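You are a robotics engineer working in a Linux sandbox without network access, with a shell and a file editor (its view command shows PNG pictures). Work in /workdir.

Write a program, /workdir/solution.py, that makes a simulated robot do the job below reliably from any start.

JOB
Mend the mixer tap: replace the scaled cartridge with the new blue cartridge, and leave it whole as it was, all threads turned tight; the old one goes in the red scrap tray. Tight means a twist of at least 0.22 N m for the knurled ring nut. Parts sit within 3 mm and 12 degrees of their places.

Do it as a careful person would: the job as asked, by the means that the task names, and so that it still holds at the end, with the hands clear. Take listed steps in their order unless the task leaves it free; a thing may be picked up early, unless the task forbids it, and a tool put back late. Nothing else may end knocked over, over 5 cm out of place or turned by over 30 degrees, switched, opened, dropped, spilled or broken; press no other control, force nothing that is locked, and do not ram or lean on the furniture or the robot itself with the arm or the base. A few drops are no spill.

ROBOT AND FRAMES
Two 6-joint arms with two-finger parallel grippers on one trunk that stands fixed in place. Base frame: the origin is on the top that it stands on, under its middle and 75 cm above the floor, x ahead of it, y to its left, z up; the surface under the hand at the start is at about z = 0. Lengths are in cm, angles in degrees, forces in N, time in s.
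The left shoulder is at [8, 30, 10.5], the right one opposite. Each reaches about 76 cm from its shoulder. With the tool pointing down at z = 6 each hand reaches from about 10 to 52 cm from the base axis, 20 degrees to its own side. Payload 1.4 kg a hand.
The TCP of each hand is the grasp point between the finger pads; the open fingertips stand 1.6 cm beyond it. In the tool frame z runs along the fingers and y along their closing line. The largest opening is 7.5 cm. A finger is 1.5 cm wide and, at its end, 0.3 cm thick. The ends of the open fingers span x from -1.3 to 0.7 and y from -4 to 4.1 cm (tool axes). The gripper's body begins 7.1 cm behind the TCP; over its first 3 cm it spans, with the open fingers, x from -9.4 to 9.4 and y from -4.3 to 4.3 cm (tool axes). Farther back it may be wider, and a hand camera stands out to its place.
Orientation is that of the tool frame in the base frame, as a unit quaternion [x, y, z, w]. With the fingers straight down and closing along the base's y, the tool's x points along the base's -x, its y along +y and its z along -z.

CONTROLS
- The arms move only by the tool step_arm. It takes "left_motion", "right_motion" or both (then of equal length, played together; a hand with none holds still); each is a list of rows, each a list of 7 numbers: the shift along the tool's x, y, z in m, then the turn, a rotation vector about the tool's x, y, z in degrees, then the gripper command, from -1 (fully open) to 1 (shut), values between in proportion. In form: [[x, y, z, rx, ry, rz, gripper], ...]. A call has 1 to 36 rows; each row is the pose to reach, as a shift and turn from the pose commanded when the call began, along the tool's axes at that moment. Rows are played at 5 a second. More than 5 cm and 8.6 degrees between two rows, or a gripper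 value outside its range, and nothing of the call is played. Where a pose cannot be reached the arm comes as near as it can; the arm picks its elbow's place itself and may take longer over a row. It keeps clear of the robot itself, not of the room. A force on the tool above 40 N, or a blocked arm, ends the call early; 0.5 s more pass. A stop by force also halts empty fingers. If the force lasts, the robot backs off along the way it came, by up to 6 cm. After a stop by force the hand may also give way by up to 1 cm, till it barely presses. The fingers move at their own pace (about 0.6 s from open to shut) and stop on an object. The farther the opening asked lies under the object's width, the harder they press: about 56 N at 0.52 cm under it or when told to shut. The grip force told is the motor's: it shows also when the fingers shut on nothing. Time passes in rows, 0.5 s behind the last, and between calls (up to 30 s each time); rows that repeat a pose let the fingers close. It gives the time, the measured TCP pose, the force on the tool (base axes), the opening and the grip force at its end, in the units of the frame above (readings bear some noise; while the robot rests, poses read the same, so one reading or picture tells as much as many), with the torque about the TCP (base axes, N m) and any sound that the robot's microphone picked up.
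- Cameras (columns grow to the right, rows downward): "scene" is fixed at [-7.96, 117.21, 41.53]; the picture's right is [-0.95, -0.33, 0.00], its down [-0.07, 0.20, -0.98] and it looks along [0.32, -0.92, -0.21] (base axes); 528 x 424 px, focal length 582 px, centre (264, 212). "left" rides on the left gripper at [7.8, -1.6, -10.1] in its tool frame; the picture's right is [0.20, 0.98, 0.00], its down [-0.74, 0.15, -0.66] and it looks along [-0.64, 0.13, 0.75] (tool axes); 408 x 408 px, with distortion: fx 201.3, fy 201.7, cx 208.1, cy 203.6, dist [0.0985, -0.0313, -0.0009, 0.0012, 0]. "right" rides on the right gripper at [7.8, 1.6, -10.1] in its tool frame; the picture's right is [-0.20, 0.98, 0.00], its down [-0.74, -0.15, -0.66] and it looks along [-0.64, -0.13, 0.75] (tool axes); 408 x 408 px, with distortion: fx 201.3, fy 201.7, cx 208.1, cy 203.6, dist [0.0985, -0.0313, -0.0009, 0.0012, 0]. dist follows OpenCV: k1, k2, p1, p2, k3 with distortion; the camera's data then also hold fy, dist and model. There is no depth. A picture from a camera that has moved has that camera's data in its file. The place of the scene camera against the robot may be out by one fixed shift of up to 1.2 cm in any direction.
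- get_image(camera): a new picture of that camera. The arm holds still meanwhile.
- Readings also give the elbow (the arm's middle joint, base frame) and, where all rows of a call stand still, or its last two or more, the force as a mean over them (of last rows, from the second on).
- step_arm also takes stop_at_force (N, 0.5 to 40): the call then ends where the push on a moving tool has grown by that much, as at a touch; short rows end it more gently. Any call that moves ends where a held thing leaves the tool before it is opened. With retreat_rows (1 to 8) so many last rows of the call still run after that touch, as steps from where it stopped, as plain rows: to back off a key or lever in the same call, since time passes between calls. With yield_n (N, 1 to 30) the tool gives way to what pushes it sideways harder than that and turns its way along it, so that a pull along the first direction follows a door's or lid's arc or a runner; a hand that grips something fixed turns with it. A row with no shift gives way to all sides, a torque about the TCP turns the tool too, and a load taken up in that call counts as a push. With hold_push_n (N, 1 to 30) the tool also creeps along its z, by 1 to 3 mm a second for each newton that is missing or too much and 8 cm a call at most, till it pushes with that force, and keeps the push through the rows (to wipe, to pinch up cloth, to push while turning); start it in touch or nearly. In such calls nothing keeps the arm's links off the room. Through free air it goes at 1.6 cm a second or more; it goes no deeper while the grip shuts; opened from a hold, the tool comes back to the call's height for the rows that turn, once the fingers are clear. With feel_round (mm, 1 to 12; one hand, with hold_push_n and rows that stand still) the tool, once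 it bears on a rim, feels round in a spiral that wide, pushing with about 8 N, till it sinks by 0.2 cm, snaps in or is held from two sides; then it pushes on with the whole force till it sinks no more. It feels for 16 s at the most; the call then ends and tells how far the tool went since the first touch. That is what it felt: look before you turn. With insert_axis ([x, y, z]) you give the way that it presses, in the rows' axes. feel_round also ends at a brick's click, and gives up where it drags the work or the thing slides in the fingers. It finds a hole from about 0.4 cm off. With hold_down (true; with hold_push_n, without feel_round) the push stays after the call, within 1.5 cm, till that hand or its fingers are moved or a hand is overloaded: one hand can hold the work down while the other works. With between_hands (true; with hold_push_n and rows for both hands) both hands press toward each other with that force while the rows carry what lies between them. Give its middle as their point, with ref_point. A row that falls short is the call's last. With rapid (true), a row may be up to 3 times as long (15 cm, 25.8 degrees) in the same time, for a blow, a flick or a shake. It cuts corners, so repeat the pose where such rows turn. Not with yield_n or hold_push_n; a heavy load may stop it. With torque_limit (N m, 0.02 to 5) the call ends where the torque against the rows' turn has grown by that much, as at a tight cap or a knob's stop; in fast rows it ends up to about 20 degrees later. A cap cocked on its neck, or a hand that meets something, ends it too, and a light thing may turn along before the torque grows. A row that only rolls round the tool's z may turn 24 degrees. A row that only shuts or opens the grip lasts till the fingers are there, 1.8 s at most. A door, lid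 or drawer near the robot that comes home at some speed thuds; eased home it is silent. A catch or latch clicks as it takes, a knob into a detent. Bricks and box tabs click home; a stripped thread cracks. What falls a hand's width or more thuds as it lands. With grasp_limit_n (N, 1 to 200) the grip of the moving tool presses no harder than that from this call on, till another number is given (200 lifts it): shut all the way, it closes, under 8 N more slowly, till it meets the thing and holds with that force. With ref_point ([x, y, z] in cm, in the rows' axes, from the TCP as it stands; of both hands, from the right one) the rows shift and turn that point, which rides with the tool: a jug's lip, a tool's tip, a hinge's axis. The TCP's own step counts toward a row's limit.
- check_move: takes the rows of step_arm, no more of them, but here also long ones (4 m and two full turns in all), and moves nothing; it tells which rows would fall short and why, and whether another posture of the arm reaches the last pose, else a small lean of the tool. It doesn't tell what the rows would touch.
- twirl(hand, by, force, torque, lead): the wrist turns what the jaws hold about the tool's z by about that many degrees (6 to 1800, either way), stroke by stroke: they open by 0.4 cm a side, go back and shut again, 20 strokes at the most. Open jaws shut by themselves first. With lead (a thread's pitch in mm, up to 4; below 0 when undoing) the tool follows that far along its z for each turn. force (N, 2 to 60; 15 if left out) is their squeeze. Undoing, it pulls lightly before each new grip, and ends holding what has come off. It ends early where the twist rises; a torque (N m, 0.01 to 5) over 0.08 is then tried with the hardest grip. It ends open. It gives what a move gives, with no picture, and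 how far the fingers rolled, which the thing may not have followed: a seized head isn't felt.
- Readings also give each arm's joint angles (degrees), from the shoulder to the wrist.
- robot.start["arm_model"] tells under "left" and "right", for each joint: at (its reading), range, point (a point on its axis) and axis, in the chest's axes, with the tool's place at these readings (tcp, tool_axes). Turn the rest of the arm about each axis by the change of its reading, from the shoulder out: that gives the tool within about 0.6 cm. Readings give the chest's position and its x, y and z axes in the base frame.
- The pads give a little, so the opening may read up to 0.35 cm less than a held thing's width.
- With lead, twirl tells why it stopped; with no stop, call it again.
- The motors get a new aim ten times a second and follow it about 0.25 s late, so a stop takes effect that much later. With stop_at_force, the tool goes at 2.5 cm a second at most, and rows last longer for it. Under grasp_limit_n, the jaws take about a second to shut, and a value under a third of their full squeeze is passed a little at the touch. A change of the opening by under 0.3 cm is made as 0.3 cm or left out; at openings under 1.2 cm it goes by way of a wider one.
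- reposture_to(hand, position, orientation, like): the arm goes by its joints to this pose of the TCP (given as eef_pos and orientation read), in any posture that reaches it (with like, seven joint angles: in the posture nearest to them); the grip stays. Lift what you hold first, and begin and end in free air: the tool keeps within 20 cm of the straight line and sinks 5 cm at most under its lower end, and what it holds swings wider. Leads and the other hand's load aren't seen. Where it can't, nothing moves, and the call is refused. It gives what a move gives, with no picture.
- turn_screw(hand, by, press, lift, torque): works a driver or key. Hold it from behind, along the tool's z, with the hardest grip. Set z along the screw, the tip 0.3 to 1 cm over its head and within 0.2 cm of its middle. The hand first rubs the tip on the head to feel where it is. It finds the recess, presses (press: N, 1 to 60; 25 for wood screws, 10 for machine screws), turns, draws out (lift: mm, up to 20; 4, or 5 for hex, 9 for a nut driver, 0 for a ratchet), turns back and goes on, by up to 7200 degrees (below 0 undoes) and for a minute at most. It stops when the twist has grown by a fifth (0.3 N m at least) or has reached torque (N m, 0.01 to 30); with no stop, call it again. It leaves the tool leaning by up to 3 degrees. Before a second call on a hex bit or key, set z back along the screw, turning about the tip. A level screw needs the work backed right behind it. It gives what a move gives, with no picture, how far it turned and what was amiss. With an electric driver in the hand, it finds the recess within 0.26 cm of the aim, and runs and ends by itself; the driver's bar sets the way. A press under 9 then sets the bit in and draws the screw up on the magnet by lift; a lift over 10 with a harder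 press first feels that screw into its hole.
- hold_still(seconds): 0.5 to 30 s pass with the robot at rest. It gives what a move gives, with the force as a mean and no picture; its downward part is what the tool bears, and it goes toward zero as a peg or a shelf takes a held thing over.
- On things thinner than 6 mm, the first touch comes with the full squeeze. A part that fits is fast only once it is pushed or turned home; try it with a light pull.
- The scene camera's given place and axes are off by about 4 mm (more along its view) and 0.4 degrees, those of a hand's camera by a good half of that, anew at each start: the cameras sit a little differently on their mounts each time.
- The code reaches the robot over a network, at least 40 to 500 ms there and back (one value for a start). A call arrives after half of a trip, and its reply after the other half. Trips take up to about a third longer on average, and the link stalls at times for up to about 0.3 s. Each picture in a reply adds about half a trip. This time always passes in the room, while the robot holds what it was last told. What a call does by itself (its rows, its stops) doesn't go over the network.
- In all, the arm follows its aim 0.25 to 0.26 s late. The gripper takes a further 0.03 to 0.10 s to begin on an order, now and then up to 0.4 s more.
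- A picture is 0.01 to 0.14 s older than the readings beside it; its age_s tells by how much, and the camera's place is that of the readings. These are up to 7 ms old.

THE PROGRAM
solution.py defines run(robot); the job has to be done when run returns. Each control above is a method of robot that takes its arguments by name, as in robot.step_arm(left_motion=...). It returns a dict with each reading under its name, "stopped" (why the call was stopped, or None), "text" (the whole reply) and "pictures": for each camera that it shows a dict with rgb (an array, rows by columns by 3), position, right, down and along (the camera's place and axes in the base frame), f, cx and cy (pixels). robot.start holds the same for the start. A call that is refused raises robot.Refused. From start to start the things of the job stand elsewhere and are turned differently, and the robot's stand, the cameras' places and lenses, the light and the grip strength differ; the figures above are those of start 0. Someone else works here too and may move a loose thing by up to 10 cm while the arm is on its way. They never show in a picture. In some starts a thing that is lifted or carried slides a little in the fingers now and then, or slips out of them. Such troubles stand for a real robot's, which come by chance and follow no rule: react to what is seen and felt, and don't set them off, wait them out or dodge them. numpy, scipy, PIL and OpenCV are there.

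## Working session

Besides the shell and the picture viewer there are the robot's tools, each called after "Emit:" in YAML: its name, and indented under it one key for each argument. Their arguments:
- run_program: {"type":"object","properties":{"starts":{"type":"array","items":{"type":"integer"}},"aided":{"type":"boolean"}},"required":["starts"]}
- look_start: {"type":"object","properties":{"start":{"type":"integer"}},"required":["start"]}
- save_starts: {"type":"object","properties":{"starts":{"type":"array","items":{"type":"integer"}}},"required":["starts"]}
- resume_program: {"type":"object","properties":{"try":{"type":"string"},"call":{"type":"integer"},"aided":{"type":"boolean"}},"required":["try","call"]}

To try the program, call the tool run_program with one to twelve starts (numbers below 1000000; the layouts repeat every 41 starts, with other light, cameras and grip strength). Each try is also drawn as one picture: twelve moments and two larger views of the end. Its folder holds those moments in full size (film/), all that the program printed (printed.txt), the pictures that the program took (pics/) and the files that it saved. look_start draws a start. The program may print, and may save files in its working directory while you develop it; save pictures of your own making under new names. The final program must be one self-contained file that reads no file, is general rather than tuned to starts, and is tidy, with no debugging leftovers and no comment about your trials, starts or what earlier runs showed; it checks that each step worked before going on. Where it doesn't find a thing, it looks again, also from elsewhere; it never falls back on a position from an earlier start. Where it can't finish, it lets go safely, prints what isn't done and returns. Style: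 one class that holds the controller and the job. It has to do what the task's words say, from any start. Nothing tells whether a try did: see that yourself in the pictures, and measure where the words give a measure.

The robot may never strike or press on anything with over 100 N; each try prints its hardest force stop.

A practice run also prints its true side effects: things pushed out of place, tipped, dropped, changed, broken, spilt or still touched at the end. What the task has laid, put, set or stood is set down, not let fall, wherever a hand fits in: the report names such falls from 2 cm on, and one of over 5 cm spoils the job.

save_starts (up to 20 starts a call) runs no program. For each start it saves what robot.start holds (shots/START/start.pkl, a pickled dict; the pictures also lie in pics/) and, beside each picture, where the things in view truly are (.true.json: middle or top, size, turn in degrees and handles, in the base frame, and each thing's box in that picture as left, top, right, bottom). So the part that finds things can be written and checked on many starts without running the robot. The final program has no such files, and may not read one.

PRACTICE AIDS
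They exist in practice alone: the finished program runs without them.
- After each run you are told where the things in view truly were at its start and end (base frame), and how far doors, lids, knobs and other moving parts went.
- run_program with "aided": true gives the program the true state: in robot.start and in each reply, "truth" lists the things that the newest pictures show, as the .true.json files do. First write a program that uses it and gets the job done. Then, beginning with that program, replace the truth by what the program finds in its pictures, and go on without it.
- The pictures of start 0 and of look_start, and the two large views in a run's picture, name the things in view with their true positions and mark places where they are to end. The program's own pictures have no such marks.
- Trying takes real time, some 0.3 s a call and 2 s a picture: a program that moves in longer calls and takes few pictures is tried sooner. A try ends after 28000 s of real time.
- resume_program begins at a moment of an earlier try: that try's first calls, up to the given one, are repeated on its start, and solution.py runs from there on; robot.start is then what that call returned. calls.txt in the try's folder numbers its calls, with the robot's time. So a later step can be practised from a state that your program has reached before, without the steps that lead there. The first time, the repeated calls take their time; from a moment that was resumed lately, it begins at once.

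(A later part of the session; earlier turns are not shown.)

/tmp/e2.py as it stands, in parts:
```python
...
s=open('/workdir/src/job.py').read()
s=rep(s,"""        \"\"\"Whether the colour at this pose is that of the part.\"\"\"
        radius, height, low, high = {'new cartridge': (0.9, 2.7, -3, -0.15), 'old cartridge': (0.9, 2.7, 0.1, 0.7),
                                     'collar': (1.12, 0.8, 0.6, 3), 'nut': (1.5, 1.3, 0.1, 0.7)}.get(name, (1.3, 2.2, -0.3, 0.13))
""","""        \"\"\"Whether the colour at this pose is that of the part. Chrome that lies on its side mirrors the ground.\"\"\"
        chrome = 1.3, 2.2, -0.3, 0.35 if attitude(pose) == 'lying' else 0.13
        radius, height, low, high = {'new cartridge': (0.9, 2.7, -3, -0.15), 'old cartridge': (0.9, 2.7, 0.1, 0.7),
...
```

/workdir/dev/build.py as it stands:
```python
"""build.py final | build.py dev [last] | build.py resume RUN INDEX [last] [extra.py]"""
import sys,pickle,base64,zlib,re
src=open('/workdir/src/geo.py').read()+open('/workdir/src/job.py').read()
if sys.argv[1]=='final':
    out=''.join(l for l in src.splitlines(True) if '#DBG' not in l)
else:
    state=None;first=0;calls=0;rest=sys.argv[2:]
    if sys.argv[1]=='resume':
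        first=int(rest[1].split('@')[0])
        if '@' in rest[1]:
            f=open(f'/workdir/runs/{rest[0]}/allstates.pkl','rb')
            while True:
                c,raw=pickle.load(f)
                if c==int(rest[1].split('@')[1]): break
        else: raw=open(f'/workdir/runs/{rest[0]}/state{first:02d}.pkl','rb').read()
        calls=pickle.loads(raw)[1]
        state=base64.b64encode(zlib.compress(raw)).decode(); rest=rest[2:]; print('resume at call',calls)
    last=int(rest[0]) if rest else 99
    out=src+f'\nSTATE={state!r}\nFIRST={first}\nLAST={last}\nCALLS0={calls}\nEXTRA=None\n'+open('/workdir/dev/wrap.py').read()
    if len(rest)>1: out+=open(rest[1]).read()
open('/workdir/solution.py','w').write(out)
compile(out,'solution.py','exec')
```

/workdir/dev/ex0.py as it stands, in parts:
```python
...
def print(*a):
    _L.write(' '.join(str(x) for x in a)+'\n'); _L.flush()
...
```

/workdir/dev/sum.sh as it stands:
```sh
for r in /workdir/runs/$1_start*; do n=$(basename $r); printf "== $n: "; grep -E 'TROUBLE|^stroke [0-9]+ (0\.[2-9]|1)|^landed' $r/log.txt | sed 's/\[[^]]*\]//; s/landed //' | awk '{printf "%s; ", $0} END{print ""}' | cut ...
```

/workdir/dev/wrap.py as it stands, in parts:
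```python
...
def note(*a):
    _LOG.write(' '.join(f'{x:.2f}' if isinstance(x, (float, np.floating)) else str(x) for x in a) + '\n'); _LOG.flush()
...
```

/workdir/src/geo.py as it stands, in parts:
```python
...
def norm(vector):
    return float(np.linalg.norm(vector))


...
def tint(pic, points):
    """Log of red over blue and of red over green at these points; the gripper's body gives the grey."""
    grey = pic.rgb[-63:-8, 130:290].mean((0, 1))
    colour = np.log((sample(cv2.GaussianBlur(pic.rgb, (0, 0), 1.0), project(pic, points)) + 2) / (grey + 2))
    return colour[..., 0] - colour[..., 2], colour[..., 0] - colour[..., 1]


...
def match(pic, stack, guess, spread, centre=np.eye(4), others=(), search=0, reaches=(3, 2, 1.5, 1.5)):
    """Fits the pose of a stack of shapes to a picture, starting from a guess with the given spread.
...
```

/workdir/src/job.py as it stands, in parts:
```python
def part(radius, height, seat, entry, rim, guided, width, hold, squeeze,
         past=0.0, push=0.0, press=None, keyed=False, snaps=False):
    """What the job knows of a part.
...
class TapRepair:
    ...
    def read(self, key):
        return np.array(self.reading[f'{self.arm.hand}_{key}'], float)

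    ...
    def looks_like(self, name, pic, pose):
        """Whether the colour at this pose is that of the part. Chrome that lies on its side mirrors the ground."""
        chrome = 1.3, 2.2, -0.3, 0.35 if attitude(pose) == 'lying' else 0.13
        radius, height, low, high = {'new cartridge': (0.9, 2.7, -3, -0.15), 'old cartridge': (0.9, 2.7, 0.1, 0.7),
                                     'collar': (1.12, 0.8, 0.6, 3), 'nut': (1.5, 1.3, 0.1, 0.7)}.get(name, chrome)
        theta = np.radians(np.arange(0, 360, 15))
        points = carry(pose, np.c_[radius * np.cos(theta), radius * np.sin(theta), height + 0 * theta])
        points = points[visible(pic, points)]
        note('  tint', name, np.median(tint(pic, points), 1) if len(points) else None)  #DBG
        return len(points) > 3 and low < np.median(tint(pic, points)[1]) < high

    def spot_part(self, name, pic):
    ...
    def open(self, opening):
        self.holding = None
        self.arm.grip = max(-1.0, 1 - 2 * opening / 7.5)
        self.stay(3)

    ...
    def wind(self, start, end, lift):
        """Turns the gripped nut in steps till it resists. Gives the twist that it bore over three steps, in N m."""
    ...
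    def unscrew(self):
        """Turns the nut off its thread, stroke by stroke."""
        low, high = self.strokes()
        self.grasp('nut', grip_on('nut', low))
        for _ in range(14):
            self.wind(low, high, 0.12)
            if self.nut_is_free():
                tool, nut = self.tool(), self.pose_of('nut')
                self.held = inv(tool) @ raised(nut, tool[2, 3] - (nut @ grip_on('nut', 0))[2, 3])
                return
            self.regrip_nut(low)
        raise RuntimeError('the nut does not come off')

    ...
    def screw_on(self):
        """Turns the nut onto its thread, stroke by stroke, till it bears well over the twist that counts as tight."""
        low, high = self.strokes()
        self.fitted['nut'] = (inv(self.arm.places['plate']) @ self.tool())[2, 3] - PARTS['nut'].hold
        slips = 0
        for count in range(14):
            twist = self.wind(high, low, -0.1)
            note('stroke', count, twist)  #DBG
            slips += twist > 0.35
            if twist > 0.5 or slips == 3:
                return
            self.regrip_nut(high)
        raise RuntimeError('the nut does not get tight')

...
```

```bash
cd /workdir && awk '/===== 11/{p=1} p' runs/047_start840981/log.txt | grep -A2 '^spot' | grep -E 'spot|tint' | head -12 | cut -c1-150; python3 dev/ov.py 047_start840981 4 2 90 134r 140r 141r 139r
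python3 - <<'E'
import glob,re,numpy as np,collections
D=collections.defaultdict(list)
for f in sorted(glob.glob('/workdir/runs/*/log.txt')):
    n=int(f.split('/')[-2][:3])
    if n<28: continue
    L=open(f).read().split('\n')
    for i,l in enumerate(L):
        m=re.match(r'spot (.*?) \[.*tilt (\S+) moved \[(.*?)\] support (\S+)',l)
        if m and i+2<len(L) and L[i+2].startswith('  tint') and 'None' not in L[i+2]:
            t=[float(x) for x in re.search(r'\[(.*)\]',L[i+2]).group(1).split()]
            mv=np.linalg.norm([float(x) for x in m.group(3).split()])
            D[m.group(1),round(float(m.group(2))/90)].append((t[1],float(m.group(4)),mv,f.split('/')[-2]))
for k,v in sorted(D.items()):
    a=np.array([x[:3] for x in v])
    print(k,len(a),'tint pct',np.percentile(a[:,0],[0,1,5,50,95,99,100]).round(2),'support',np.percentile(a[:,1],[0,1,5,50]).round(2))
    if k[1]==0: print('   ',sorted(v)[:4],sorted(v)[-3:])
E
```

```text
spot lever [22.52 44.46  1.33] -17.42 tilt 0.10 moved [-0.02  0.01 -0.02] support 0.83
  tint lever [ 0.02 -0.3 ]
spot lever [22.52 44.42  1.32] -18.09 tilt 0.07 moved [0.27 0.01 0.02] support 0.76
  tint lever [ 0.02 -0.3 ]
spot lever [22.55 44.47  1.35] -17.24 tilt 0.16 moved [0.03 0.06 0.04] support 0.80
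  tint lever [ 0.01 -0.33]
spot lever [22.53 44.4   1.33] -18.18 tilt 0.02 moved [ 0.26 -0.01  0.06] support 0.76
  tint lever [ 0.03 -0.29]
spot lever [22.54 44.51  1.35] -17.11 tilt 0.22 moved [0.01 0.11 0.02] support 0.81
  tint lever [ 0.02 -0.36]
spot lever [22.55 44.44  1.33] -17.88 tilt 0.03 moved [ 0.31  0.1  -0.13] support 0.79
  tint lever [ 0.03 -0.29]
('collar', 0) 292 tint pct [0.64 0.98 1.25 1.37 1.46 1.49 1.56] support [0.75 0.8  0.85 0.93]
    [(0.64, 0.76, np.float64(0.16401219466856726), '042_start294'), (0.84, 0.86, np.float64(0.16583123951776998), '042_start294'), (0.84, 0.88, np.float64(0.14317821063276354), '042_start293'), (0.99, 0.75, np.float64(0.10999999999999999), '042_start293')] [(1.5, 0.94, np.float64(0.12529964086141668), '047_start629674'), (1.51, 0.88, np.float64(0.12124355652982141), '037_start250'), (1.56, 0.91, np.float64(0.06782329983125268), '047_start840981')]
('dome', 0) 318 tint pct [-0.21 -0.19 -0.14 -0.03  0.01  0.03  0.05] support [0.5  0.58 0.64 0.76]
    [(-0.21, 0.9, np.float64(0.15524174696260024), '047_start880099'), (-0.2, 0.62, np.float64(0.17088007490635063), '042_start302'), (-0.19, 0.72, np.float64(0.31827660925679097), '042_start298'), (-0.19, 0.73, np.float64(0.11747340124470732), '030_start123')] [(0.04, 0.83, np.float64(0.13490737563232041), '034_start23'), (0.04, 0.84, np.float64(0.15684387141358122), '034_start23'), (0.05, 0.83, np.float64(0.09110433579144299), '034_start23')]
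('dome', 2) 55 tint pct [-0.07 -0.05 -0.03  0.    0.02  0.03  0.04] support [0.57 0.57 0.59 0.7 ]
('lever', 0) 477 tint pct [-0.36 -0.33 -0.24 -0.05  0.    0.02  0.04] support [0.54 0.59 0.67 0.84]
    [(-0.36, 0.81, np.float64(0.11224972160321824), '047_start840981'), (-0.35, 0.83, np.float64(0.05916079783099616), '047_start840981'), (-0.34, 0.7, np.float64(0.23108440016582688), '047_start840981'), (-0.34, 0.85, np.float64(0.15524174696260024), '047_start840981')] [(0.02, 0.92, np.float64(0.2709243436828813), '042_start294'), (0.03, 0.82, np.float64(0.07280109889280519), '047_start214799'), (0.04, 0.8, np.float64(0.2537715508089904), '038_start261')]
('lever', 2) 174 tint pct [-0.03 -0.03 -0.02  0.    0.02  0.05  0.07] support [0.52 0.53 0.57 0.74]
('new cartridge', 0) 224 tint pct [-0.63 -0.61 -0.59 -0.53 -0.46 -0.36 -0.3 ] support [0.5  0.54 0.68 0.79]
    [(-0.63, 0.8, np.float64(0.1004987562112089), '047_start840981'), (-0.62, 0.78, np.float64(0.09899494936611665), '036_start66'), (-0.61, 0.81, np.float64(0.13379088160259653), '047_start840981'), (-0.6, 0.74, np.float64(0.09), '032_start164')] [(-0.35, 0.65, np.float64(0.12569805089976535), '042_start293'), (-0.35, 0.81, np.float64(0.11832159566199232), '042_start294'), (-0.3, 0.79, np.float64(0.11180339887498948), '042_start293')]
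('new cartridge', 1) 85 tint pct [-0.69 -0.66 -0.61 -0.48 -0.29 -0.16 -0.13] support [0.51 0.53 0.56 0.73]
('nut', 0) 325 tint pct [0.16 0.17 0.21 0.26 0.3  0.32 0.33] support [0.52 0.54 0.58 0.74]
    [(0.16, 0.79, np.float64(0.09539392014169455), '042_start303'), (0.16, 0.82, np.float64(0.02), '045_start307'), (0.17, 0.86, np.float64(0.045825756949558406), '032_start164'), (0.17, 0.87, np.float64(0.07280109889280519), '032_start166')] [(0.32, 0.62, np.float64(0.07874007874011812), '030_start138'), (0.32, 0.7, np.float64(0.34438350715445126), '035_start23'), (0.33, 0.63, np.float64(0.1004987562112089), '042_start302')]
('nut', 2) 110 tint pct [0.26 0.26 0.27 0.31 0.45 0.49 0.54] support [0.57 0.62 0.67 0.78]
('old cartridge', 0) 86 tint pct [0.23 0.23 0.23 0.25 0.28 0.29 0.32] support [0.52 0.57 0.6  0.72]
    [(0.23, 0.52, np.float64(0.08602325267042626), '032_start178'), (0.23, 0.66, np.float64(0.06557438524302), '045_start308'), (0.23, 0.66, np.float64(0.1374772708486752), '037_start249'), (0.23, 0.68, np.float64(0.0754983443527075), '032_start170')] [(0.28, 0.78, np.float64(0.16431676725154984), '047_start840981'), (0.28, 0.81, np.float64(0.24698178070456936), '042_start292'), (0.32, 0.66, np.float64(0.130384048104053), '037_start250')]
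('old cartridge', 1) 35 tint pct [0.17 0.17 0.18 0.21 0.3  0.33 0.34] support [0.57 0.58 0.62 0.73]
```

View /tmp/a.png

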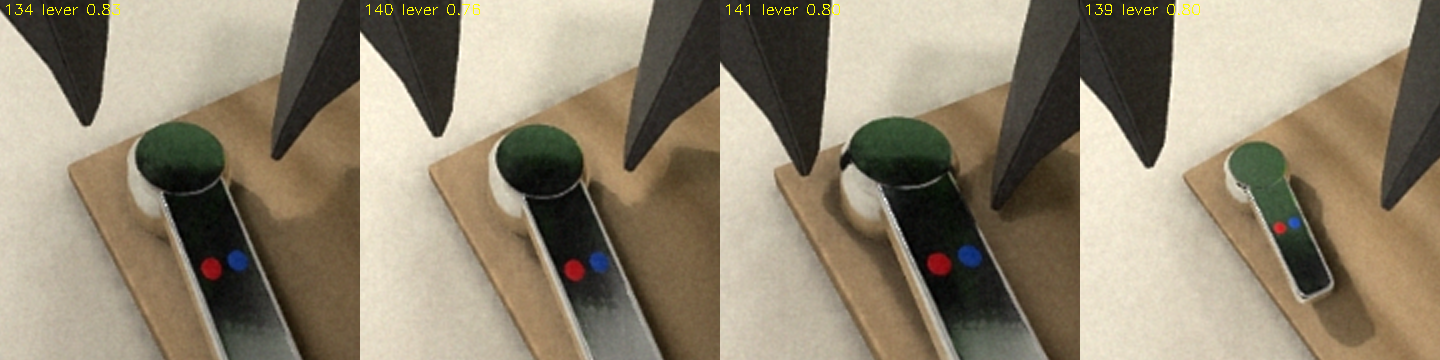

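```bash
cd /workdir && cat > dev/margins.py <<'E'
import glob,re,numpy as np,collections,sys
np.set_printoptions(suppress=True,precision=2,linewidth=200)
runs=sys.argv[1:]
D=collections.defaultdict(list); lows=[]
vec=lambda s:np.array([float(x) for x in s.split()])
for f in sorted(glob.glob('/workdir/runs/*/log.txt')):
    r=f.split('/')[-2]
    if r[:3] not in runs: continue
    L=open(f).read().split('\n')
    for i,l in enumerate(L):
        m=re.match(r'spot (.*?) \[(.*?)\].*tilt (\S+) moved \[(.*?)\] support (\S+)',l)
        if m:
            name=m[1]; s=float(m[5])
            if L[i+2].startswith('  tint') and 'None' not in L[i+2]:
                t=vec(re.search(r'\[(.*)\]',L[i+2])[1])
                D['tintmed '+name+str(round(float(m[3])/90))].append((np.median([*t,0]),r))
                D['spot '+name].append((s,r))
            else:
                was=vec(m[2])-vec(m[4])
                e=next((x for x in L[i:i+3000] if x.startswith('examined')),None)
                if e: lows.append((r,name,s,round(float(np.linalg.norm((vec(re.search(r'\[(.*?)\]',e)[1])-was)[:2])),1)))
        m=re.match(r'held (.*?) \[(.*?)\] support (\S+)',l)
        if m: D['held '+m[1]].append((float(m[3]),r))
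        m=re.match(r'track (.*?) \[(.*?)\] support (\S+)',l)
        if m: D['track '+m[1]].append((float(m[3]),r))
        m=re.match(r'seat gap (.*?) \[(.*?)\] (\S+)',l)
        if m:
            D['seat sup '+m[1]].append((float(m[3]),r))
            nxt=next((x for x in L[i+1:] if not x.startswith('      ')),'')
            if nxt.startswith('====='): D['final gap '+m[1]].append((vec(m[2])[2],r))
    e=next((x for x in L if x.startswith('examined new')),None)
    if e: D['first new score'].append((float(e.split()[-1]),r))
for k,v in sorted(D.items()):
    a=np.array([x[0] for x in v]); print(f'{k:26s}{len(a):6d}',np.percentile(a,[0,1,5,50,95,99,100]),min(v)[1],max(v)[1])
print(lows)
E
python3 dev/margins.py 030 032 035 036 037 045 047
```

```text
final gap collar              80 [-0.41 -0.15 -0.04  0.02  0.1   0.14  0.14] 030_start138 047_start629674
final gap dome                80 [-0.12 -0.1  -0.03  0.05  0.13  0.16  0.17] 047_start840981 045_start257
final gap lever               79 [-0.22 -0.2  -0.14 -0.02  0.07  0.11  0.17] 045_start304 030_start135
final gap new cartridge       81 [-0.21 -0.19 -0.12  0.04  0.17  0.19  0.2 ] 045_start306 036_start70
final gap nut                 80 [-0.06 -0.05 -0.03 -0.    0.08  0.12  0.16] 036_start103 036_start66
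first new score               82 [ 78.32  82.61  91.01 123.82 148.42 155.21 157.51] 030_start138 035_start61
held collar                  408 [0.72 0.74 0.77 0.86 0.94 0.97 0.98] 036_start68 035_start61
held dome                    434 [0.65 0.69 0.75 0.86 0.94 0.96 0.97] 032_start181 047_start876004
held lever                   429 [0.43 0.56 0.64 0.8  0.9  0.93 1.  ] 037_start257 032_start173
held new cartridge           249 [0.65 0.68 0.71 0.78 0.86 0.89 0.91] 047_start338698 047_start485800
held nut                     426 [0.54 0.61 0.68 0.82 0.93 0.95 1.  ] 030_start138 032_start173
held old cartridge           162 [0.62 0.64 0.66 0.76 0.85 0.87 0.88] 037_start249 037_start254
seat sup collar               82 [0.54 0.6  0.71 0.88 0.94 0.97 0.97] 030_start138 037_start256
seat sup dome                 81 [0.67 0.71 0.74 0.85 0.93 0.96 0.97] 035_start180 047_start73799
seat sup lever                79 [0.65 0.68 0.72 0.84 0.92 0.93 0.93] 036_start103 037_start246
seat sup new cartridge        85 [0.61 0.63 0.68 0.8  0.92 0.94 0.96] 037_start257 032_start171
seat sup nut                1067 [0.66 0.71 0.76 0.86 0.94 0.95 0.97] 036_start68 037_start256
spot collar                  241 [0.79 0.82 0.86 0.93 0.97 0.97 0.98] 037_start257 037_start256
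spot dome                    251 [0.58 0.62 0.66 0.76 0.88 0.9  0.93] 032_start181 037_start251
spot lever                   293 [0.53 0.57 0.68 0.86 0.93 0.95 0.97] 037_start257 030_start125
spot new cartridge           164 [0.61 0.67 0.7  0.79 0.86 0.89 0.9 ] 030_start126 047_start73799
spot nut                     257 [0.52 0.55 0.58 0.73 0.85 0.88 0.89] 045_start259 047_start73799
spot old cartridge            81 [0.52 0.57 0.61 0.72 0.83 0.84 0.85] 032_start178 030_start123
tintmed collar0              241 [1.25 1.25 1.29 1.37 1.47 1.5  1.56] 036_start68 047_start840981
tintmed dome0                251 [-0.03 -0.02 -0.01  0.    0.    0.01  0.01] 037_start253 036_start70
tintmed lever0               272 [-0.04 -0.03 -0.02  0.    0.    0.    0.03] 045_start307 047_start214799
tintmed lever2                21 [-0.01 -0.01 -0.01  0.    0.01  0.01  0.01] 037_start257 032_start173
tintmed new cartridge0       164 [-0.63 -0.61 -0.59 -0.54 -0.49 -0.46 -0.45] 047_start840981 030_start130
tintmed nut0                 257 [0.16 0.17 0.21 0.26 0.3  0.31 0.32] 045_start307 035_start23
tintmed old cartridge0        81 [0.23 0.23 0.23 0.25 0.28 0.29 0.32] 030_start123 037_start250
track board                  336 [0.25 0.49 0.67 0.83 0.92 0.95 0.97] 035_start62 035_start23
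track plate                 5798 [0.54 0.64 0.68 0.8  0.92 0.95 0.98] 037_start257 032_start164
[('030_start138', 'nut', 0.07, 5.7), ('032_start175', 'collar', 0.04, 6.3), ('032_start181', 'dome', 0.1, 9.5), ('032_start181', 'dome', 0.47, 1.0), ('035_start178', 'lever', 0.26, 9.6), ('035_start180', 'lever', 0.06, 9.3), ('035_start61', 'collar', 0.09, 9.1), ('045_start257', 'nut', 0.07, 8.7)]
```

```bash
cd /workdir && python3 - <<'E'
p='src/job.py'; s=open(p).read()
old='''        return len(points) > 3 and low < np.median(tint(pic, points)[1]) < high
'''
new='''        return len(points) > 3 and low < np.median([*np.median(tint(pic, points), 1), 0]) < high
'''
assert old in s; s=s.replace(old,new)
old='''        """Whether the colour at this pose is that of the part. Chrome that lies on its side mirrors the ground."""
'''
new='''        """Whether the colour at this pose is that of the part, on a scale from blue through grey to red.

        Chrome mirrors the room, so other hues count as grey; on its side it also mirrors the ground.
        """
'''
assert old in s; s=s.replace(old,new)
old='''        for count in range(14):
            twist = self.wind(high, low, -0.1)
            note('stroke', count, twist)  #DBG
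'''
new='''        for _ in range(14):
            twist = self.wind(high, low, -0.1)
            note('stroke', _, twist)  #DBG
'''
assert old in s; s=s.replace(old,new)
open(p,'w').write(s)
import glob,re,numpy as np,collections
C=collections.Counter()
R={'new cartridge':(-3,-0.15),'old cartridge':(0.1,0.7),'collar':(0.6,3),'nut':(0.1,0.7)}
for f in glob.glob('runs/0[34]*/log.txt'):
    L=open(f).read().split('\n')
    for i,l in enumerate(L):
        m=re.match(r'  tint (.*?) \[(.*)\]',l)
        if m:
            t=[float(x) for x in m[2].split()]; lo,hi=R.get(m[1],(-0.3,0.13))
            C[m[1],L[i-2].startswith('spot'),lo<t[1]<hi,bool(lo<np.median([*t,0])<hi)]+=1
print('name, at grip, old ok, new ok')
for k in sorted(C): print(k,C[k])
E
python3 dev/build.py resume 047_start840981 11
```

```text
name, at grip, old ok, new ok
('collar', False, False, False) 491
('collar', False, True, True) 1726
('collar', True, True, True) 292
('dome', False, False, False) 618
('dome', False, True, True) 3220
('dome', True, True, True) 371
('lever', False, False, False) 971
('lever', False, False, True) 63
('lever', False, True, True) 11232
('lever', True, False, True) 10
('lever', True, True, True) 639
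('new cartridge', False, False, False) 401
('new cartridge', False, True, False) 1
('new cartridge', False, True, True) 4734
('new cartridge', True, False, False) 1
('new cartridge', True, True, True) 308
('nut', False, False, False) 800
('nut', False, True, True) 2350
('nut', True, True, True) 435
('old cartridge', False, False, False) 58
('old cartridge', False, True, True) 1666
('old cartridge', True, True, True) 121
resume at call 653
```

Emit:
resume_program:
  try: "047_start840981"
  call: 653
  aided: true

```text
start 840981: the program ran to its end; ended at 1092 s after 53 calls; force stops 0; side effects: none; picture: runs/048_start840981/film.png
truly, at the start (base frame, cm): mixer tap middle [25.5, 4.4, 4.9], turned -36.0 degrees; blue cartridge middle [36.8, 29.4, 4.5], turned -94.0 degrees; dome cover middle [26.5, 5.8, 9.6], turned -36.0 degrees; mixer lever middle [24.8, 3.5, 13.2], turned -36.0 degrees; red scrap tray top [28.7, -19.5, 0.4], turned -83.0 degrees; spare parts board middle [30.4, 35.8, 0.6], turned -94.0 degrees; red scrap tray middle [28.7, -19.5, 1.1], turned -83.0 degrees; mixer tap leaflet middle [51.1, -0.7, 13.3], turned -92.0 degrees
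truly, at the end (base frame, cm): mixer tap middle [25.5, 4.4, 4.9], turned -36.0 degrees; dome cover middle [26.5, 5.8, 9.6], turned -38.0 degrees; mixer lever middle [24.8, 3.6, 13.2], turned -36.0 degrees; scaled cartridge middle [28.1, -17.6, 3.8], turned -52.0 degrees; red scrap tray top [28.7, -19.5, 0.4], turned -83.0 degrees; spare parts board middle [30.4, 35.8, 0.6], turned -94.0 degrees
The tap is mended, and the old cartridge is in the tray.
```

```bash
cd /workdir; cp src/job.py dev/job_v16.py; python3 dev/build.py dev && python3 -c "
import random; random.seed(6)
L=list(range(41)); random.shuffle(L); M=list(range(41)); random.shuffle(M); L+=M
N=[l+41*random.randrange(100,24000) for l in L]
for k in range(6): print(N[12*k:12*k+12])"
```

```text
[507412, 511144, 712614, 526959, 392545, 174525, 915950, 660722, 76387, 253107, 572249, 802002]
[538492, 133064, 596911, 333698, 123766, 814486, 904519, 603464, 604876, 514654, 106822, 698243]
[576984, 636777, 411788, 952158, 553672, 119550, 262260, 917928, 361233, 610520, 659248, 974939]
[235342, 29003, 33487, 726812, 170022, 341493, 795938, 489144, 256085, 348445, 679526, 610717]
[446705, 698476, 346394, 555702, 570696, 826543, 656235, 364046, 813558, 641875, 885833, 646988]
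[665127, 195125, 973128, 511250, 671350, 414758, 856493, 631869, 438547, 496437, 889795, 223141]
```

Emit:
run_program:
  starts: [507412,511144,712614,526959,392545,174525,915950,660722,76387,253107,572249,802002]
  aided: true

```text
start 507412: the program ran to its end; ended at 964 s after 691 calls; force stops 0; side effects: none; picture: runs/049_start507412/film.png
truly, at the start (base frame, cm): mixer tap middle [22.0, 9.1, 4.9], turned -124.0 degrees; blue cartridge middle [37.0, 34.1, 4.5], turned -85.0 degrees; dome cover middle [23.4, 8.2, 9.6], turned -124.0 degrees; mixer lever middle [21.1, 9.7, 13.2], turned -124.0 degrees; red scrap tray top [29.1, -14.8, 0.4], turned -111.0 degrees; spare parts board middle [29.6, 39.5, 0.6], turned -85.0 degrees; mixer tap leaflet middle [58.1, 16.7, 13.3], turned -93.0 degrees; red scrap tray middle [29.1, -14.8, 1.1], turned -111.0 degrees
truly, at the end (base frame, cm): mixer tap middle [22.0, 9.1, 4.9], turned -124.0 degrees; dome cover middle [23.4, 8.2, 9.6], turned -124.0 degrees; mixer lever middle [21.1, 9.7, 13.2], turned -124.0 degrees; scaled cartridge middle [28.8, -13.6, 3.8], turned -23.0 degrees; red scrap tray top [29.1, -14.8, 0.4], turned -111.0 degrees; spare parts board middle [29.6, 39.5, 0.6], turned -85.0 degrees; mixer tap leaflet middle [58.1, 16.7, 13.3], turned -93.0 degrees
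The tap is mended, and the old cartridge is in the tray.

start 511144: the program ran to its end; ended at 1838 s after 874 calls; force stops 0; side effects: none; picture: runs/049_start511144/film.png
truly, at the start (base frame, cm): mixer tap middle [24.7, 6.0, 4.9], turned -136.0 degrees; blue cartridge middle [37.2, 28.9, 4.5], turned -82.0 degrees; red collar ring middle [25.9, 4.8, 11.2], turned -136.0 degrees; dome cover middle [25.9, 4.8, 9.6], turned -136.0 degrees; mixer lever middle [23.9, 6.8, 13.2], turned -136.0 degrees; red scrap tray top [27.8, -19.2, 0.4], turned -122.0 degrees; spare parts board middle [29.6, 33.9, 0.6], turned -82.0 degrees; red scrap tray middle [27.8, -19.2, 1.1], turned -122.0 degrees; mixer tap leaflet middle [55.9, 7.9, 13.3], turned -94.0 degrees
truly, at the end (base frame, cm): mixer tap middle [24.7, 6.0, 4.9], turned -135.0 degrees; red collar ring middle [26.0, 4.8, 11.2], turned -136.0 degrees; dome cover middle [25.9, 4.8, 9.6], turned -135.0 degrees; mixer lever middle [24.0, 6.8, 13.2], turned -136.0 degrees; scaled cartridge middle [27.4, -17.5, 3.8], turned -149.0 degrees; red scrap tray top [27.8, -19.2, 0.4], turned -122.0 degrees; spare parts board middle [29.6, 33.9, 0.6], turned -82.0 degrees
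The tap is mended, and the old cartridge is in the tray.

start 712614: the program ran to its end; ended at 1376 s after 881 calls; force stops 0; side effects: none; picture: runs/049_start712614/film.png
truly, at the start (base frame, cm): mixer tap middle [30.3, 13.5, 4.9], turned -67.0 degrees; blue cartridge middle [38.6, 36.4, 4.5], turned -75.0 degrees; red collar ring middle [31.8, 14.2, 11.2], turned -67.0 degrees; dome cover middle [31.8, 14.2, 9.6], turned -67.0 degrees; mixer lever middle [29.3, 13.1, 13.2], turned -67.0 degrees; red scrap tray top [32.5, -7.6, 0.4], turned -86.0 degrees; spare parts board middle [30.5, 40.4, 0.6], turned -75.0 degrees; mixer tap leaflet middle [57.3, 13.4, 13.3], turned -87.0 degrees; red scrap tray middle [32.5, -7.6, 1.1], turned -86.0 degrees
truly, at the end (base frame, cm): mixer tap middle [30.3, 13.5, 4.9], turned -67.0 degrees; red collar ring middle [31.8, 14.2, 11.2], turned -62.0 degrees; dome cover middle [31.8, 14.2, 9.6], turned -60.0 degrees; mixer lever middle [29.3, 13.1, 13.2], turned -66.0 degrees; scaled cartridge middle [31.4, -6.1, 3.8], turned -8.0 degrees; red scrap tray top [32.5, -7.6, 0.4], turned -86.0 degrees; spare parts board middle [30.5, 40.4, 0.6], turned -75.0 degrees; mixer tap leaflet middle [57.3, 13.4, 13.3], turned -87.0 degrees
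The tap is mended, and the old cartridge is in the tray.

start 526959: the program ran to its end; ended at 966 s after 697 calls; force stops 0; side effects: none; picture: runs/049_start526959/film.png
truly, at the start (base frame, cm): mixer tap middle [31.0, 14.8, 4.9], turned -121.0 degrees; blue cartridge middle [36.9, 39.4, 4.5], turned -70.0 degrees; dome cover middle [32.5, 13.9, 9.6], turned -121.0 degrees; mixer lever middle [30.1, 15.3, 13.2], turned -121.0 degrees; red scrap tray top [25.9, -10.8, 0.4], turned -72.0 degrees; spare parts board middle [28.4, 42.6, 0.6], turned -70.0 degrees; mixer tap leaflet middle [55.8, 8.3, 13.3], turned -93.0 degrees; red scrap tray middle [25.9, -10.8, 1.1], turned -72.0 degrees
truly, at the end (base frame, cm): mixer tap middle [31.0, 14.8, 4.9], turned -121.0 degrees; dome cover middle [32.5, 13.9, 9.6], turned -121.0 degrees; mixer lever middle [30.1, 15.3, 13.2], turned -121.0 degrees; scaled cartridge middle [25.1, -9.1, 3.8], turned -163.0 degrees; red scrap tray top [25.9, -10.8, 0.4], turned -72.0 degrees; spare parts board middle [28.4, 42.6, 0.6], turned -70.0 degrees
The tap is mended, and the old cartridge is in the tray.

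start 392545: the program ran to its end; ended at 1039 s after 706 calls; force stops 0; side effects: none; picture: runs/049_start392545/film.png
truly, at the start (base frame, cm): mixer tap middle [34.1, 18.5, 4.9], turned -62.0 degrees; blue cartridge middle [35.4, 37.7, 4.5], turned -87.0 degrees; red collar ring middle [35.6, 19.3, 11.2], turned -62.0 degrees; dome cover middle [35.6, 19.3, 9.6], turned -62.0 degrees; mixer lever middle [33.1, 18.0, 13.2], turned -62.0 degrees; red scrap tray top [28.2, -10.2, 0.4], turned -60.0 degrees; spare parts board middle [28.2, 43.3, 0.6], turned -87.0 degrees; mixer tap leaflet middle [58.1, 15.4, 13.3], turned -88.0 degrees; red scrap tray middle [28.2, -10.2, 1.1], turned -60.0 degrees
truly, at the end (base frame, cm): mixer tap middle [34.1, 18.5, 4.9], turned -62.0 degrees; dome cover middle [35.6, 19.3, 9.6], turned -61.0 degrees; mixer lever middle [33.1, 17.9, 13.2], turned -61.0 degrees; scaled cartridge middle [27.7, -8.3, 3.8], turned 179.0 degrees; red scrap tray top [28.2, -10.2, 0.4], turned -60.0 degrees; spare parts board middle [28.2, 43.3, 0.6], turned -87.0 degrees; mixer tap leaflet middle [58.1, 15.4, 13.3], turned -88.0 degrees
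The tap is mended, and the old cartridge is in the tray.

start 174525: the program ran to its end; ended at 1025 s after 721 calls; force stops 0; side effects: none; picture: runs/049_start174525/film.png
truly, at the start (base frame, cm): mixer tap middle [28.2, 12.6, 4.9], turned -42.0 degrees; blue cartridge middle [36.9, 34.7, 4.5], turned -79.0 degrees; red collar ring middle [29.3, 13.8, 11.2], turned -42.0 degrees; dome cover middle [29.3, 13.8, 9.6], turned -42.0 degrees; mixer lever middle [27.4, 11.7, 13.2], turned -42.0 degrees; spare parts board middle [29.1, 39.4, 0.6], turned -79.0 degrees; red scrap tray middle [26.8, -11.9, 1.1], turned -82.0 degrees; mixer tap leaflet middle [56.8, 7.6, 13.3], turned -90.0 degrees
truly, at the end (base frame, cm): mixer tap middle [28.2, 12.6, 4.9], turned -41.0 degrees; red collar ring middle [29.3, 13.9, 11.2], turned -40.0 degrees; dome cover middle [29.3, 13.9, 9.6], turned -42.0 degrees; mixer lever middle [27.4, 11.7, 13.2], turned -41.0 degrees; scaled cartridge middle [26.3, -10.1, 3.8], turned -20.0 degrees; red scrap tray top [26.8, -11.9, 0.4], turned -82.0 degrees; spare parts board middle [29.1, 39.4, 0.6], turned -80.0 degrees
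The tap is mended, and the old cartridge is in the tray.

start 915950: the program ran to its end; ended at 1264 s after 716 calls; force stops 0; side effects: none; picture: runs/049_start915950/film.png
truly, at the start (base frame, cm): mixer tap middle [30.0, 13.4, 4.9], turned -152.0 degrees; blue cartridge middle [39.3, 35.9, 4.5], turned -95.0 degrees; dome cover middle [30.8, 11.9, 9.6], turned -152.0 degrees; mixer lever middle [29.5, 14.4, 13.2], turned -152.0 degrees; spare parts board middle [33.0, 42.5, 0.6], turned -95.0 degrees; mixer tap leaflet middle [57.5, 17.5, 13.3], turned -90.0 degrees; red scrap tray middle [27.2, -11.0, 1.1], turned -100.0 degrees
truly, at the end (base frame, cm): mixer tap middle [30.0, 13.4, 4.9], turned -152.0 degrees; dome cover middle [30.8, 11.9, 9.6], turned -152.0 degrees; mixer lever middle [29.5, 14.4, 13.2], turned -153.0 degrees; scaled cartridge middle [26.5, -9.5, 3.8], turned -178.0 degrees; red scrap tray top [27.2, -11.0, 0.4], turned -100.0 degrees; spare parts board middle [33.0, 42.4, 0.6], turned -95.0 degrees; mixer tap leaflet middle [57.5, 17.5, 13.3], turned -90.0 degrees
The tap is mended, and the old cartridge is in the tray.

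start 660722: the program ran to its end; ended at 1209 s after 723 calls; force stops 0; side effects: none; picture: runs/049_start660722/film.png
truly, at the start (base frame, cm): mixer tap middle [35.6, 14.4, 4.9], turned -99.0 degrees; blue cartridge middle [38.2, 38.9, 4.5], turned -69.0 degrees; red collar ring middle [37.3, 14.1, 11.2], turned -99.0 degrees; dome cover middle [37.3, 14.1, 9.6], turned -99.0 degrees; mixer lever middle [34.5, 14.5, 13.2], turned -99.0 degrees; mixer tap leaflet middle [58.3, 23.0, 13.3], turned -88.0 degrees; spare parts board middle [29.7, 42.1, 0.6], turned -69.0 degrees; red scrap tray middle [28.4, -7.2, 1.1], turned -74.0 degrees
truly, at the end (base frame, cm): mixer tap middle [35.6, 14.4, 4.9], turned -99.0 degrees; red collar ring middle [37.4, 14.2, 11.2], turned -99.0 degrees; dome cover middle [37.3, 14.1, 9.6], turned -99.0 degrees; mixer lever middle [34.5, 14.5, 13.2], turned -98.0 degrees; scaled cartridge middle [27.2, -4.9, 3.8], turned 136.0 degrees; spare parts board middle [29.7, 42.1, 0.6], turned -69.0 degrees; mixer tap leaflet middle [58.3, 23.0, 13.3], turned -88.0 degrees
The tap is mended, and the old cartridge is in the tray.

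start 76387: the program ran to its end; ended at 985 s after 717 calls; force stops 0; side effects: none; picture: runs/049_start76387/film.png
truly, at the start (base frame, cm): mixer tap middle [23.9, 8.8, 4.9], turned -73.0 degrees; blue cartridge middle [35.6, 27.9, 4.5], turned -101.0 degrees; dome cover middle [25.5, 9.3, 9.6], turned -73.0 degrees; mixer lever middle [22.8, 8.5, 13.2], turned -73.0 degrees; red scrap tray top [28.5, -15.2, 0.4], turned -127.0 degrees; spare parts board middle [30.0, 35.1, 0.6], turned -101.0 degrees; red scrap tray middle [28.5, -15.2, 1.1], turned -127.0 degrees; mixer tap leaflet middle [56.8, 2.4, 13.3], turned -92.0 degrees
truly, at the end (base frame, cm): mixer tap middle [23.9, 8.8, 4.9], turned -73.0 degrees; dome cover middle [25.5, 9.3, 9.6], turned -73.0 degrees; mixer lever middle [22.8, 8.5, 13.2], turned -73.0 degrees; scaled cartridge middle [28.0, -13.2, 3.8], turned 24.0 degrees; red scrap tray top [28.5, -15.2, 0.4], turned -127.0 degrees; spare parts board middle [30.0, 35.1, 0.6], turned -101.0 degrees
The tap is mended, and the old cartridge is in the tray.

start 253107: the program ran to its end; ended at 1274 s after 743 calls; force stops 0; side effects: none; picture: runs/049_start253107/film.png
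truly, at the start (base frame, cm): mixer tap middle [21.3, -0.6, 4.9], turned -103.0 degrees; blue cartridge middle [37.0, 19.5, 4.5], turned -92.0 degrees; dome cover middle [23.0, -1.0, 9.6], turned -103.0 degrees; mixer lever middle [20.3, -0.3, 13.2], turned -103.0 degrees; red scrap tray top [33.8, -27.9, 0.4], turned -99.0 degrees; red scrap tray middle [33.8, -27.9, 1.1], turned -99.0 degrees; spare parts board middle [30.4, 25.7, 0.6], turned -92.0 degrees; mixer tap leaflet middle [56.8, -15.7, 13.3], turned -93.0 degrees
truly, at the end (base frame, cm): mixer tap middle [21.4, -0.6, 4.9], turned -103.0 degrees; dome cover middle [23.0, -1.0, 9.6], turned -104.0 degrees; mixer lever middle [20.3, -0.3, 13.2], turned -103.0 degrees; scaled cartridge middle [33.9, -28.3, 3.8], turned -159.0 degrees; red scrap tray top [33.8, -27.9, 0.4], turned -99.0 degrees; spare parts board middle [30.4, 25.7, 0.6], turned -92.0 degrees
The tap is mended, and the old cartridge is in the tray.

start 572249: the program ran to its end; ended at 1082 s after 722 calls; force stops 0; side effects: none; picture: runs/049_start572249/film.png
truly, at the start (base frame, cm): mixer tap middle [29.3, 16.1, 4.9], turned -92.0 degrees; blue cartridge middle [38.8, 38.6, 4.5], turned -92.0 degrees; red collar ring middle [31.0, 16.0, 11.2], turned -92.0 degrees; dome cover middle [31.0, 16.0, 9.6], turned -92.0 degrees; mixer lever middle [28.2, 16.1, 13.2], turned -92.0 degrees; spare parts board middle [32.2, 44.8, 0.6], turned -92.0 degrees; mixer tap leaflet middle [54.3, 7.8, 13.3], turned -86.0 degrees; red scrap tray middle [26.8, -7.8, 1.1], turned -66.0 degrees
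truly, at the end (base frame, cm): mixer tap middle [29.3, 16.1, 4.9], turned -92.0 degrees; red collar ring middle [31.1, 16.1, 11.2], turned -86.0 degrees; dome cover middle [31.0, 16.0, 9.6], turned -92.0 degrees; mixer lever middle [28.2, 16.1, 13.2], turned -91.0 degrees; scaled cartridge middle [25.7, -5.7, 3.8], turned -125.0 degrees; red scrap tray top [26.8, -7.8, 0.4], turned -66.0 degrees; spare parts board middle [32.2, 44.8, 0.6], turned -92.0 degrees
The tap is mended, and the old cartridge is in the tray.

start 802002: the program ran to its end; ended at 1067 s after 764 calls; force stops 0; side effects: none; picture: runs/049_start802002/film.png
truly, at the start (base frame, cm): mixer tap middle [34.0, 13.6, 4.9], turned -105.0 degrees; blue cartridge middle [38.0, 39.3, 4.5], turned -73.0 degrees; red collar ring middle [35.6, 13.1, 11.2], turned -105.0 degrees; dome cover middle [35.6, 13.1, 9.6], turned -105.0 degrees; mixer lever middle [32.9, 13.8, 13.2], turned -105.0 degrees; red scrap tray top [34.8, -11.0, 0.4], turned -108.0 degrees; mixer tap leaflet middle [56.9, 21.1, 13.3], turned -91.0 degrees; spare parts board middle [29.7, 43.0, 0.6], turned -73.0 degrees; red scrap tray middle [34.8, -11.0, 1.1], turned -108.0 degrees
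truly, at the end (base frame, cm): mixer tap middle [34.0, 13.6, 4.9], turned -105.0 degrees; dome cover middle [35.6, 13.1, 9.6], turned -105.0 degrees; mixer lever middle [32.9, 13.8, 13.2], turned -104.0 degrees; scaled cartridge middle [33.8, -9.2, 3.8], turned -107.0 degrees; red scrap tray top [34.8, -11.0, 0.4], turned -108.0 degrees; spare parts board middle [29.7, 43.0, 0.6], turned -73.0 degrees; mixer tap leaflet middle [56.9, 21.1, 13.3], turned -91.0 degrees
The tap is mended, and the old cartridge is in the tray.
```

```bash
cd /workdir; bash dev/sum.sh 049
```

```text
== 049_start174525: new cartridge -0.13 ; nut 0.48 ; stroke 6 0.54; dome -0.12 ; collar -0.14 ; lever 0.12 ; 
== 049_start253107: new cartridge -0.16 ; nut 0.36 ; stroke 6 0.53; dome 0.08 ; collar -0.07 ; lever -0.17 ; 
== 049_start392545: new cartridge -0.21 ; nut 0.53 ; stroke 6 0.54; dome 0.02 ; collar 0.08 ; lever -0.00 ; 
== 049_start507412: new cartridge -0.21 ; nut 0.45 ; stroke 6 0.59; dome -0.09 ; collar -0.05 ; lever -0.07 ; 
== 049_start511144: TROUBLE the lever slipped out of the fingers ; TROUBLE the lever has moved ; TROUBLE the lever has moved ; new cartridge -0.16 ; nut 0.30 ; stroke 6 0.51; dome -0.01 ; collar -0.14 ; lever 0.03 ; 
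== 049_start526959: new cartridge -0.25 ; nut 0.50 ; stroke 6 0.55; dome 0.02 ; collar -0.15 ; lever 0.01 ; 
== 049_start572249: new cartridge -0.22 ; nut 0.84 ; stroke 7 0.69; dome 0.01 ; collar -0.09 ; lever 0.07 ; 
== 049_start660722: new cartridge -0.26 ; nut 0.35 ; stroke 6 0.54; dome -0.12 ; collar 0.00 ; lever 0.05 ; 
== 049_start712614: new cartridge -0.27 ; nut 0.67 ; stroke 7 0.88; TROUBLE the dome slipped out of the fingers ; dome -0.02 ; collar 0.04 ; lever 0.06 ; 
== 049_start76387: new cartridge -0.23 ; nut 0.57 ; stroke 6 0.57; dome -0.19 ; collar 0.03 ; lever 0.06 ; 
== 049_start802002: new cartridge -0.22 ; nut 0.87 ; nut 0.91 ; nut 0.48 ; stroke 6 0.58; dome 0.04 ; collar -0.09 ; lever 0.07 ; 
== 049_start915950: new cartridge -0.29 ; TROUBLE the nut has moved ; nut 0.52 ; stroke 6 0.51; dome -0.12 ; collar -0.06 ; lever 0.09 ; 
```

```bash
cd /workdir && awk '/===== 1 /{p=1} /===== 2 /{p=0} p' runs/049_start511144/log.txt | grep -E '^(spot|examined|TROUBLE|GRASP|clearest|held)|truth.*mixer.leve' | sed -E 's/ *truth.*(mixer.leve[^;]*).*/   T \1/' | cut -c1-150 | head -50
```

```text
GRASP lever [-0.   -0.1   1.85  0.    0.   90.  ]
   T mixer.leve [24.2, 6.4, 15.8] y-135 t2
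held lever [ 0.02  0.   -0.03  0.1   0.76  0.12] support 0.80
TROUBLE the lever slipped out of the fingers ['remove', 'put_by', 'free_spot', 'view', 'travel', 'play', 'lose_hold']
   T mixer.leve [36.0, 9.4, 1.3] y-158 t32
examined lever [34.92  9.85  1.84] tilt 20.93 yaw -155.78 score 53.18
clearest 22.88 [35.95  7.02  1.4 ] -155.78 [-0.04 -0.09  1.85  0.    0.   66.  ]
GRASP lever [-0.04 -0.09  1.85 -0.    0.   66.  ]
spot lever [36.12  6.95  1.47] -154.65 tilt 21.06 moved [ 0.17 -0.07  0.07] support 0.47
examined lever [34.82  9.86  2.08] tilt 25.46 yaw -156.43 score 55.44
TROUBLE the lever has moved ['remove', 'put_by', 'gather', 'pick_up', 'grasp', 'come_to', 'sight']
examined lever [34.86  9.93  1.88] tilt 22.53 yaw -155.47 score 60.11
clearest 30.07 [35.87  7.09  1.42] -155.47 [   0.04    0.09    1.85   -0.     -0.   -114.  ]
GRASP lever [   0.04    0.09    1.85   -0.     -0.   -114.  ]
spot lever [35.81  6.88  1.38] -155.05 tilt 22.89 moved [-0.05 -0.21 -0.04] support 0.59
spot lever [35.77  6.81  1.32] -155.67 tilt 23.06 moved [-0.04 -0.08 -0.07] support 0.47
examined lever [34.85  9.93  1.97] tilt 22.63 yaw -155.94 score 53.64
TROUBLE the lever has moved ['remove', 'put_by', 'gather', 'pick_up', 'grasp', 'come_to', 'sight']
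examined lever [34.91  9.88  1.86] tilt 22.11 yaw -155.49 score 60.13
clearest 32.92 [35.92  7.05  1.39] -155.49 [-0.    0.01  1.88 -4.71  4.71 89.91]
GRASP lever [ 0.    0.01  1.88 -4.71  4.71 89.91]
spot lever [35.98  6.89  1.41] -154.72 tilt 22.18 moved [ 0.07 -0.16  0.02] support 0.66
spot lever [35.88  6.8   1.36] -155.62 tilt 21.82 moved [-0.1  -0.09 -0.05] support 0.57
   T mixer.leve [36.5, 9.4, 3.0] y-152 t22
held lever [ 0.17  0.04  0.14 -1.34  1.96  4.79] support 0.71
   T mixer.leve [23.9, 32.7, 18.7] y-72 t11
clearest -6.78 [30.21 42.68  1.82] -56.23 [-0.01 -0.08  1.67 -3.61  4.87 83.8 ]
   T mixer.leve [29.7, 40.6, 5.4] y-56 t3
held lever [ 0.08  0.01 -0.07  0.24 -1.09 -1.08] support 0.90
   T mixer.leve [29.7, 40.5, 2.3] y-55 t0
spot lever [30.18 42.82  1.36] -56.69 tilt 0.08 moved [-0.02  0.14 -0.08] support 0.88
```

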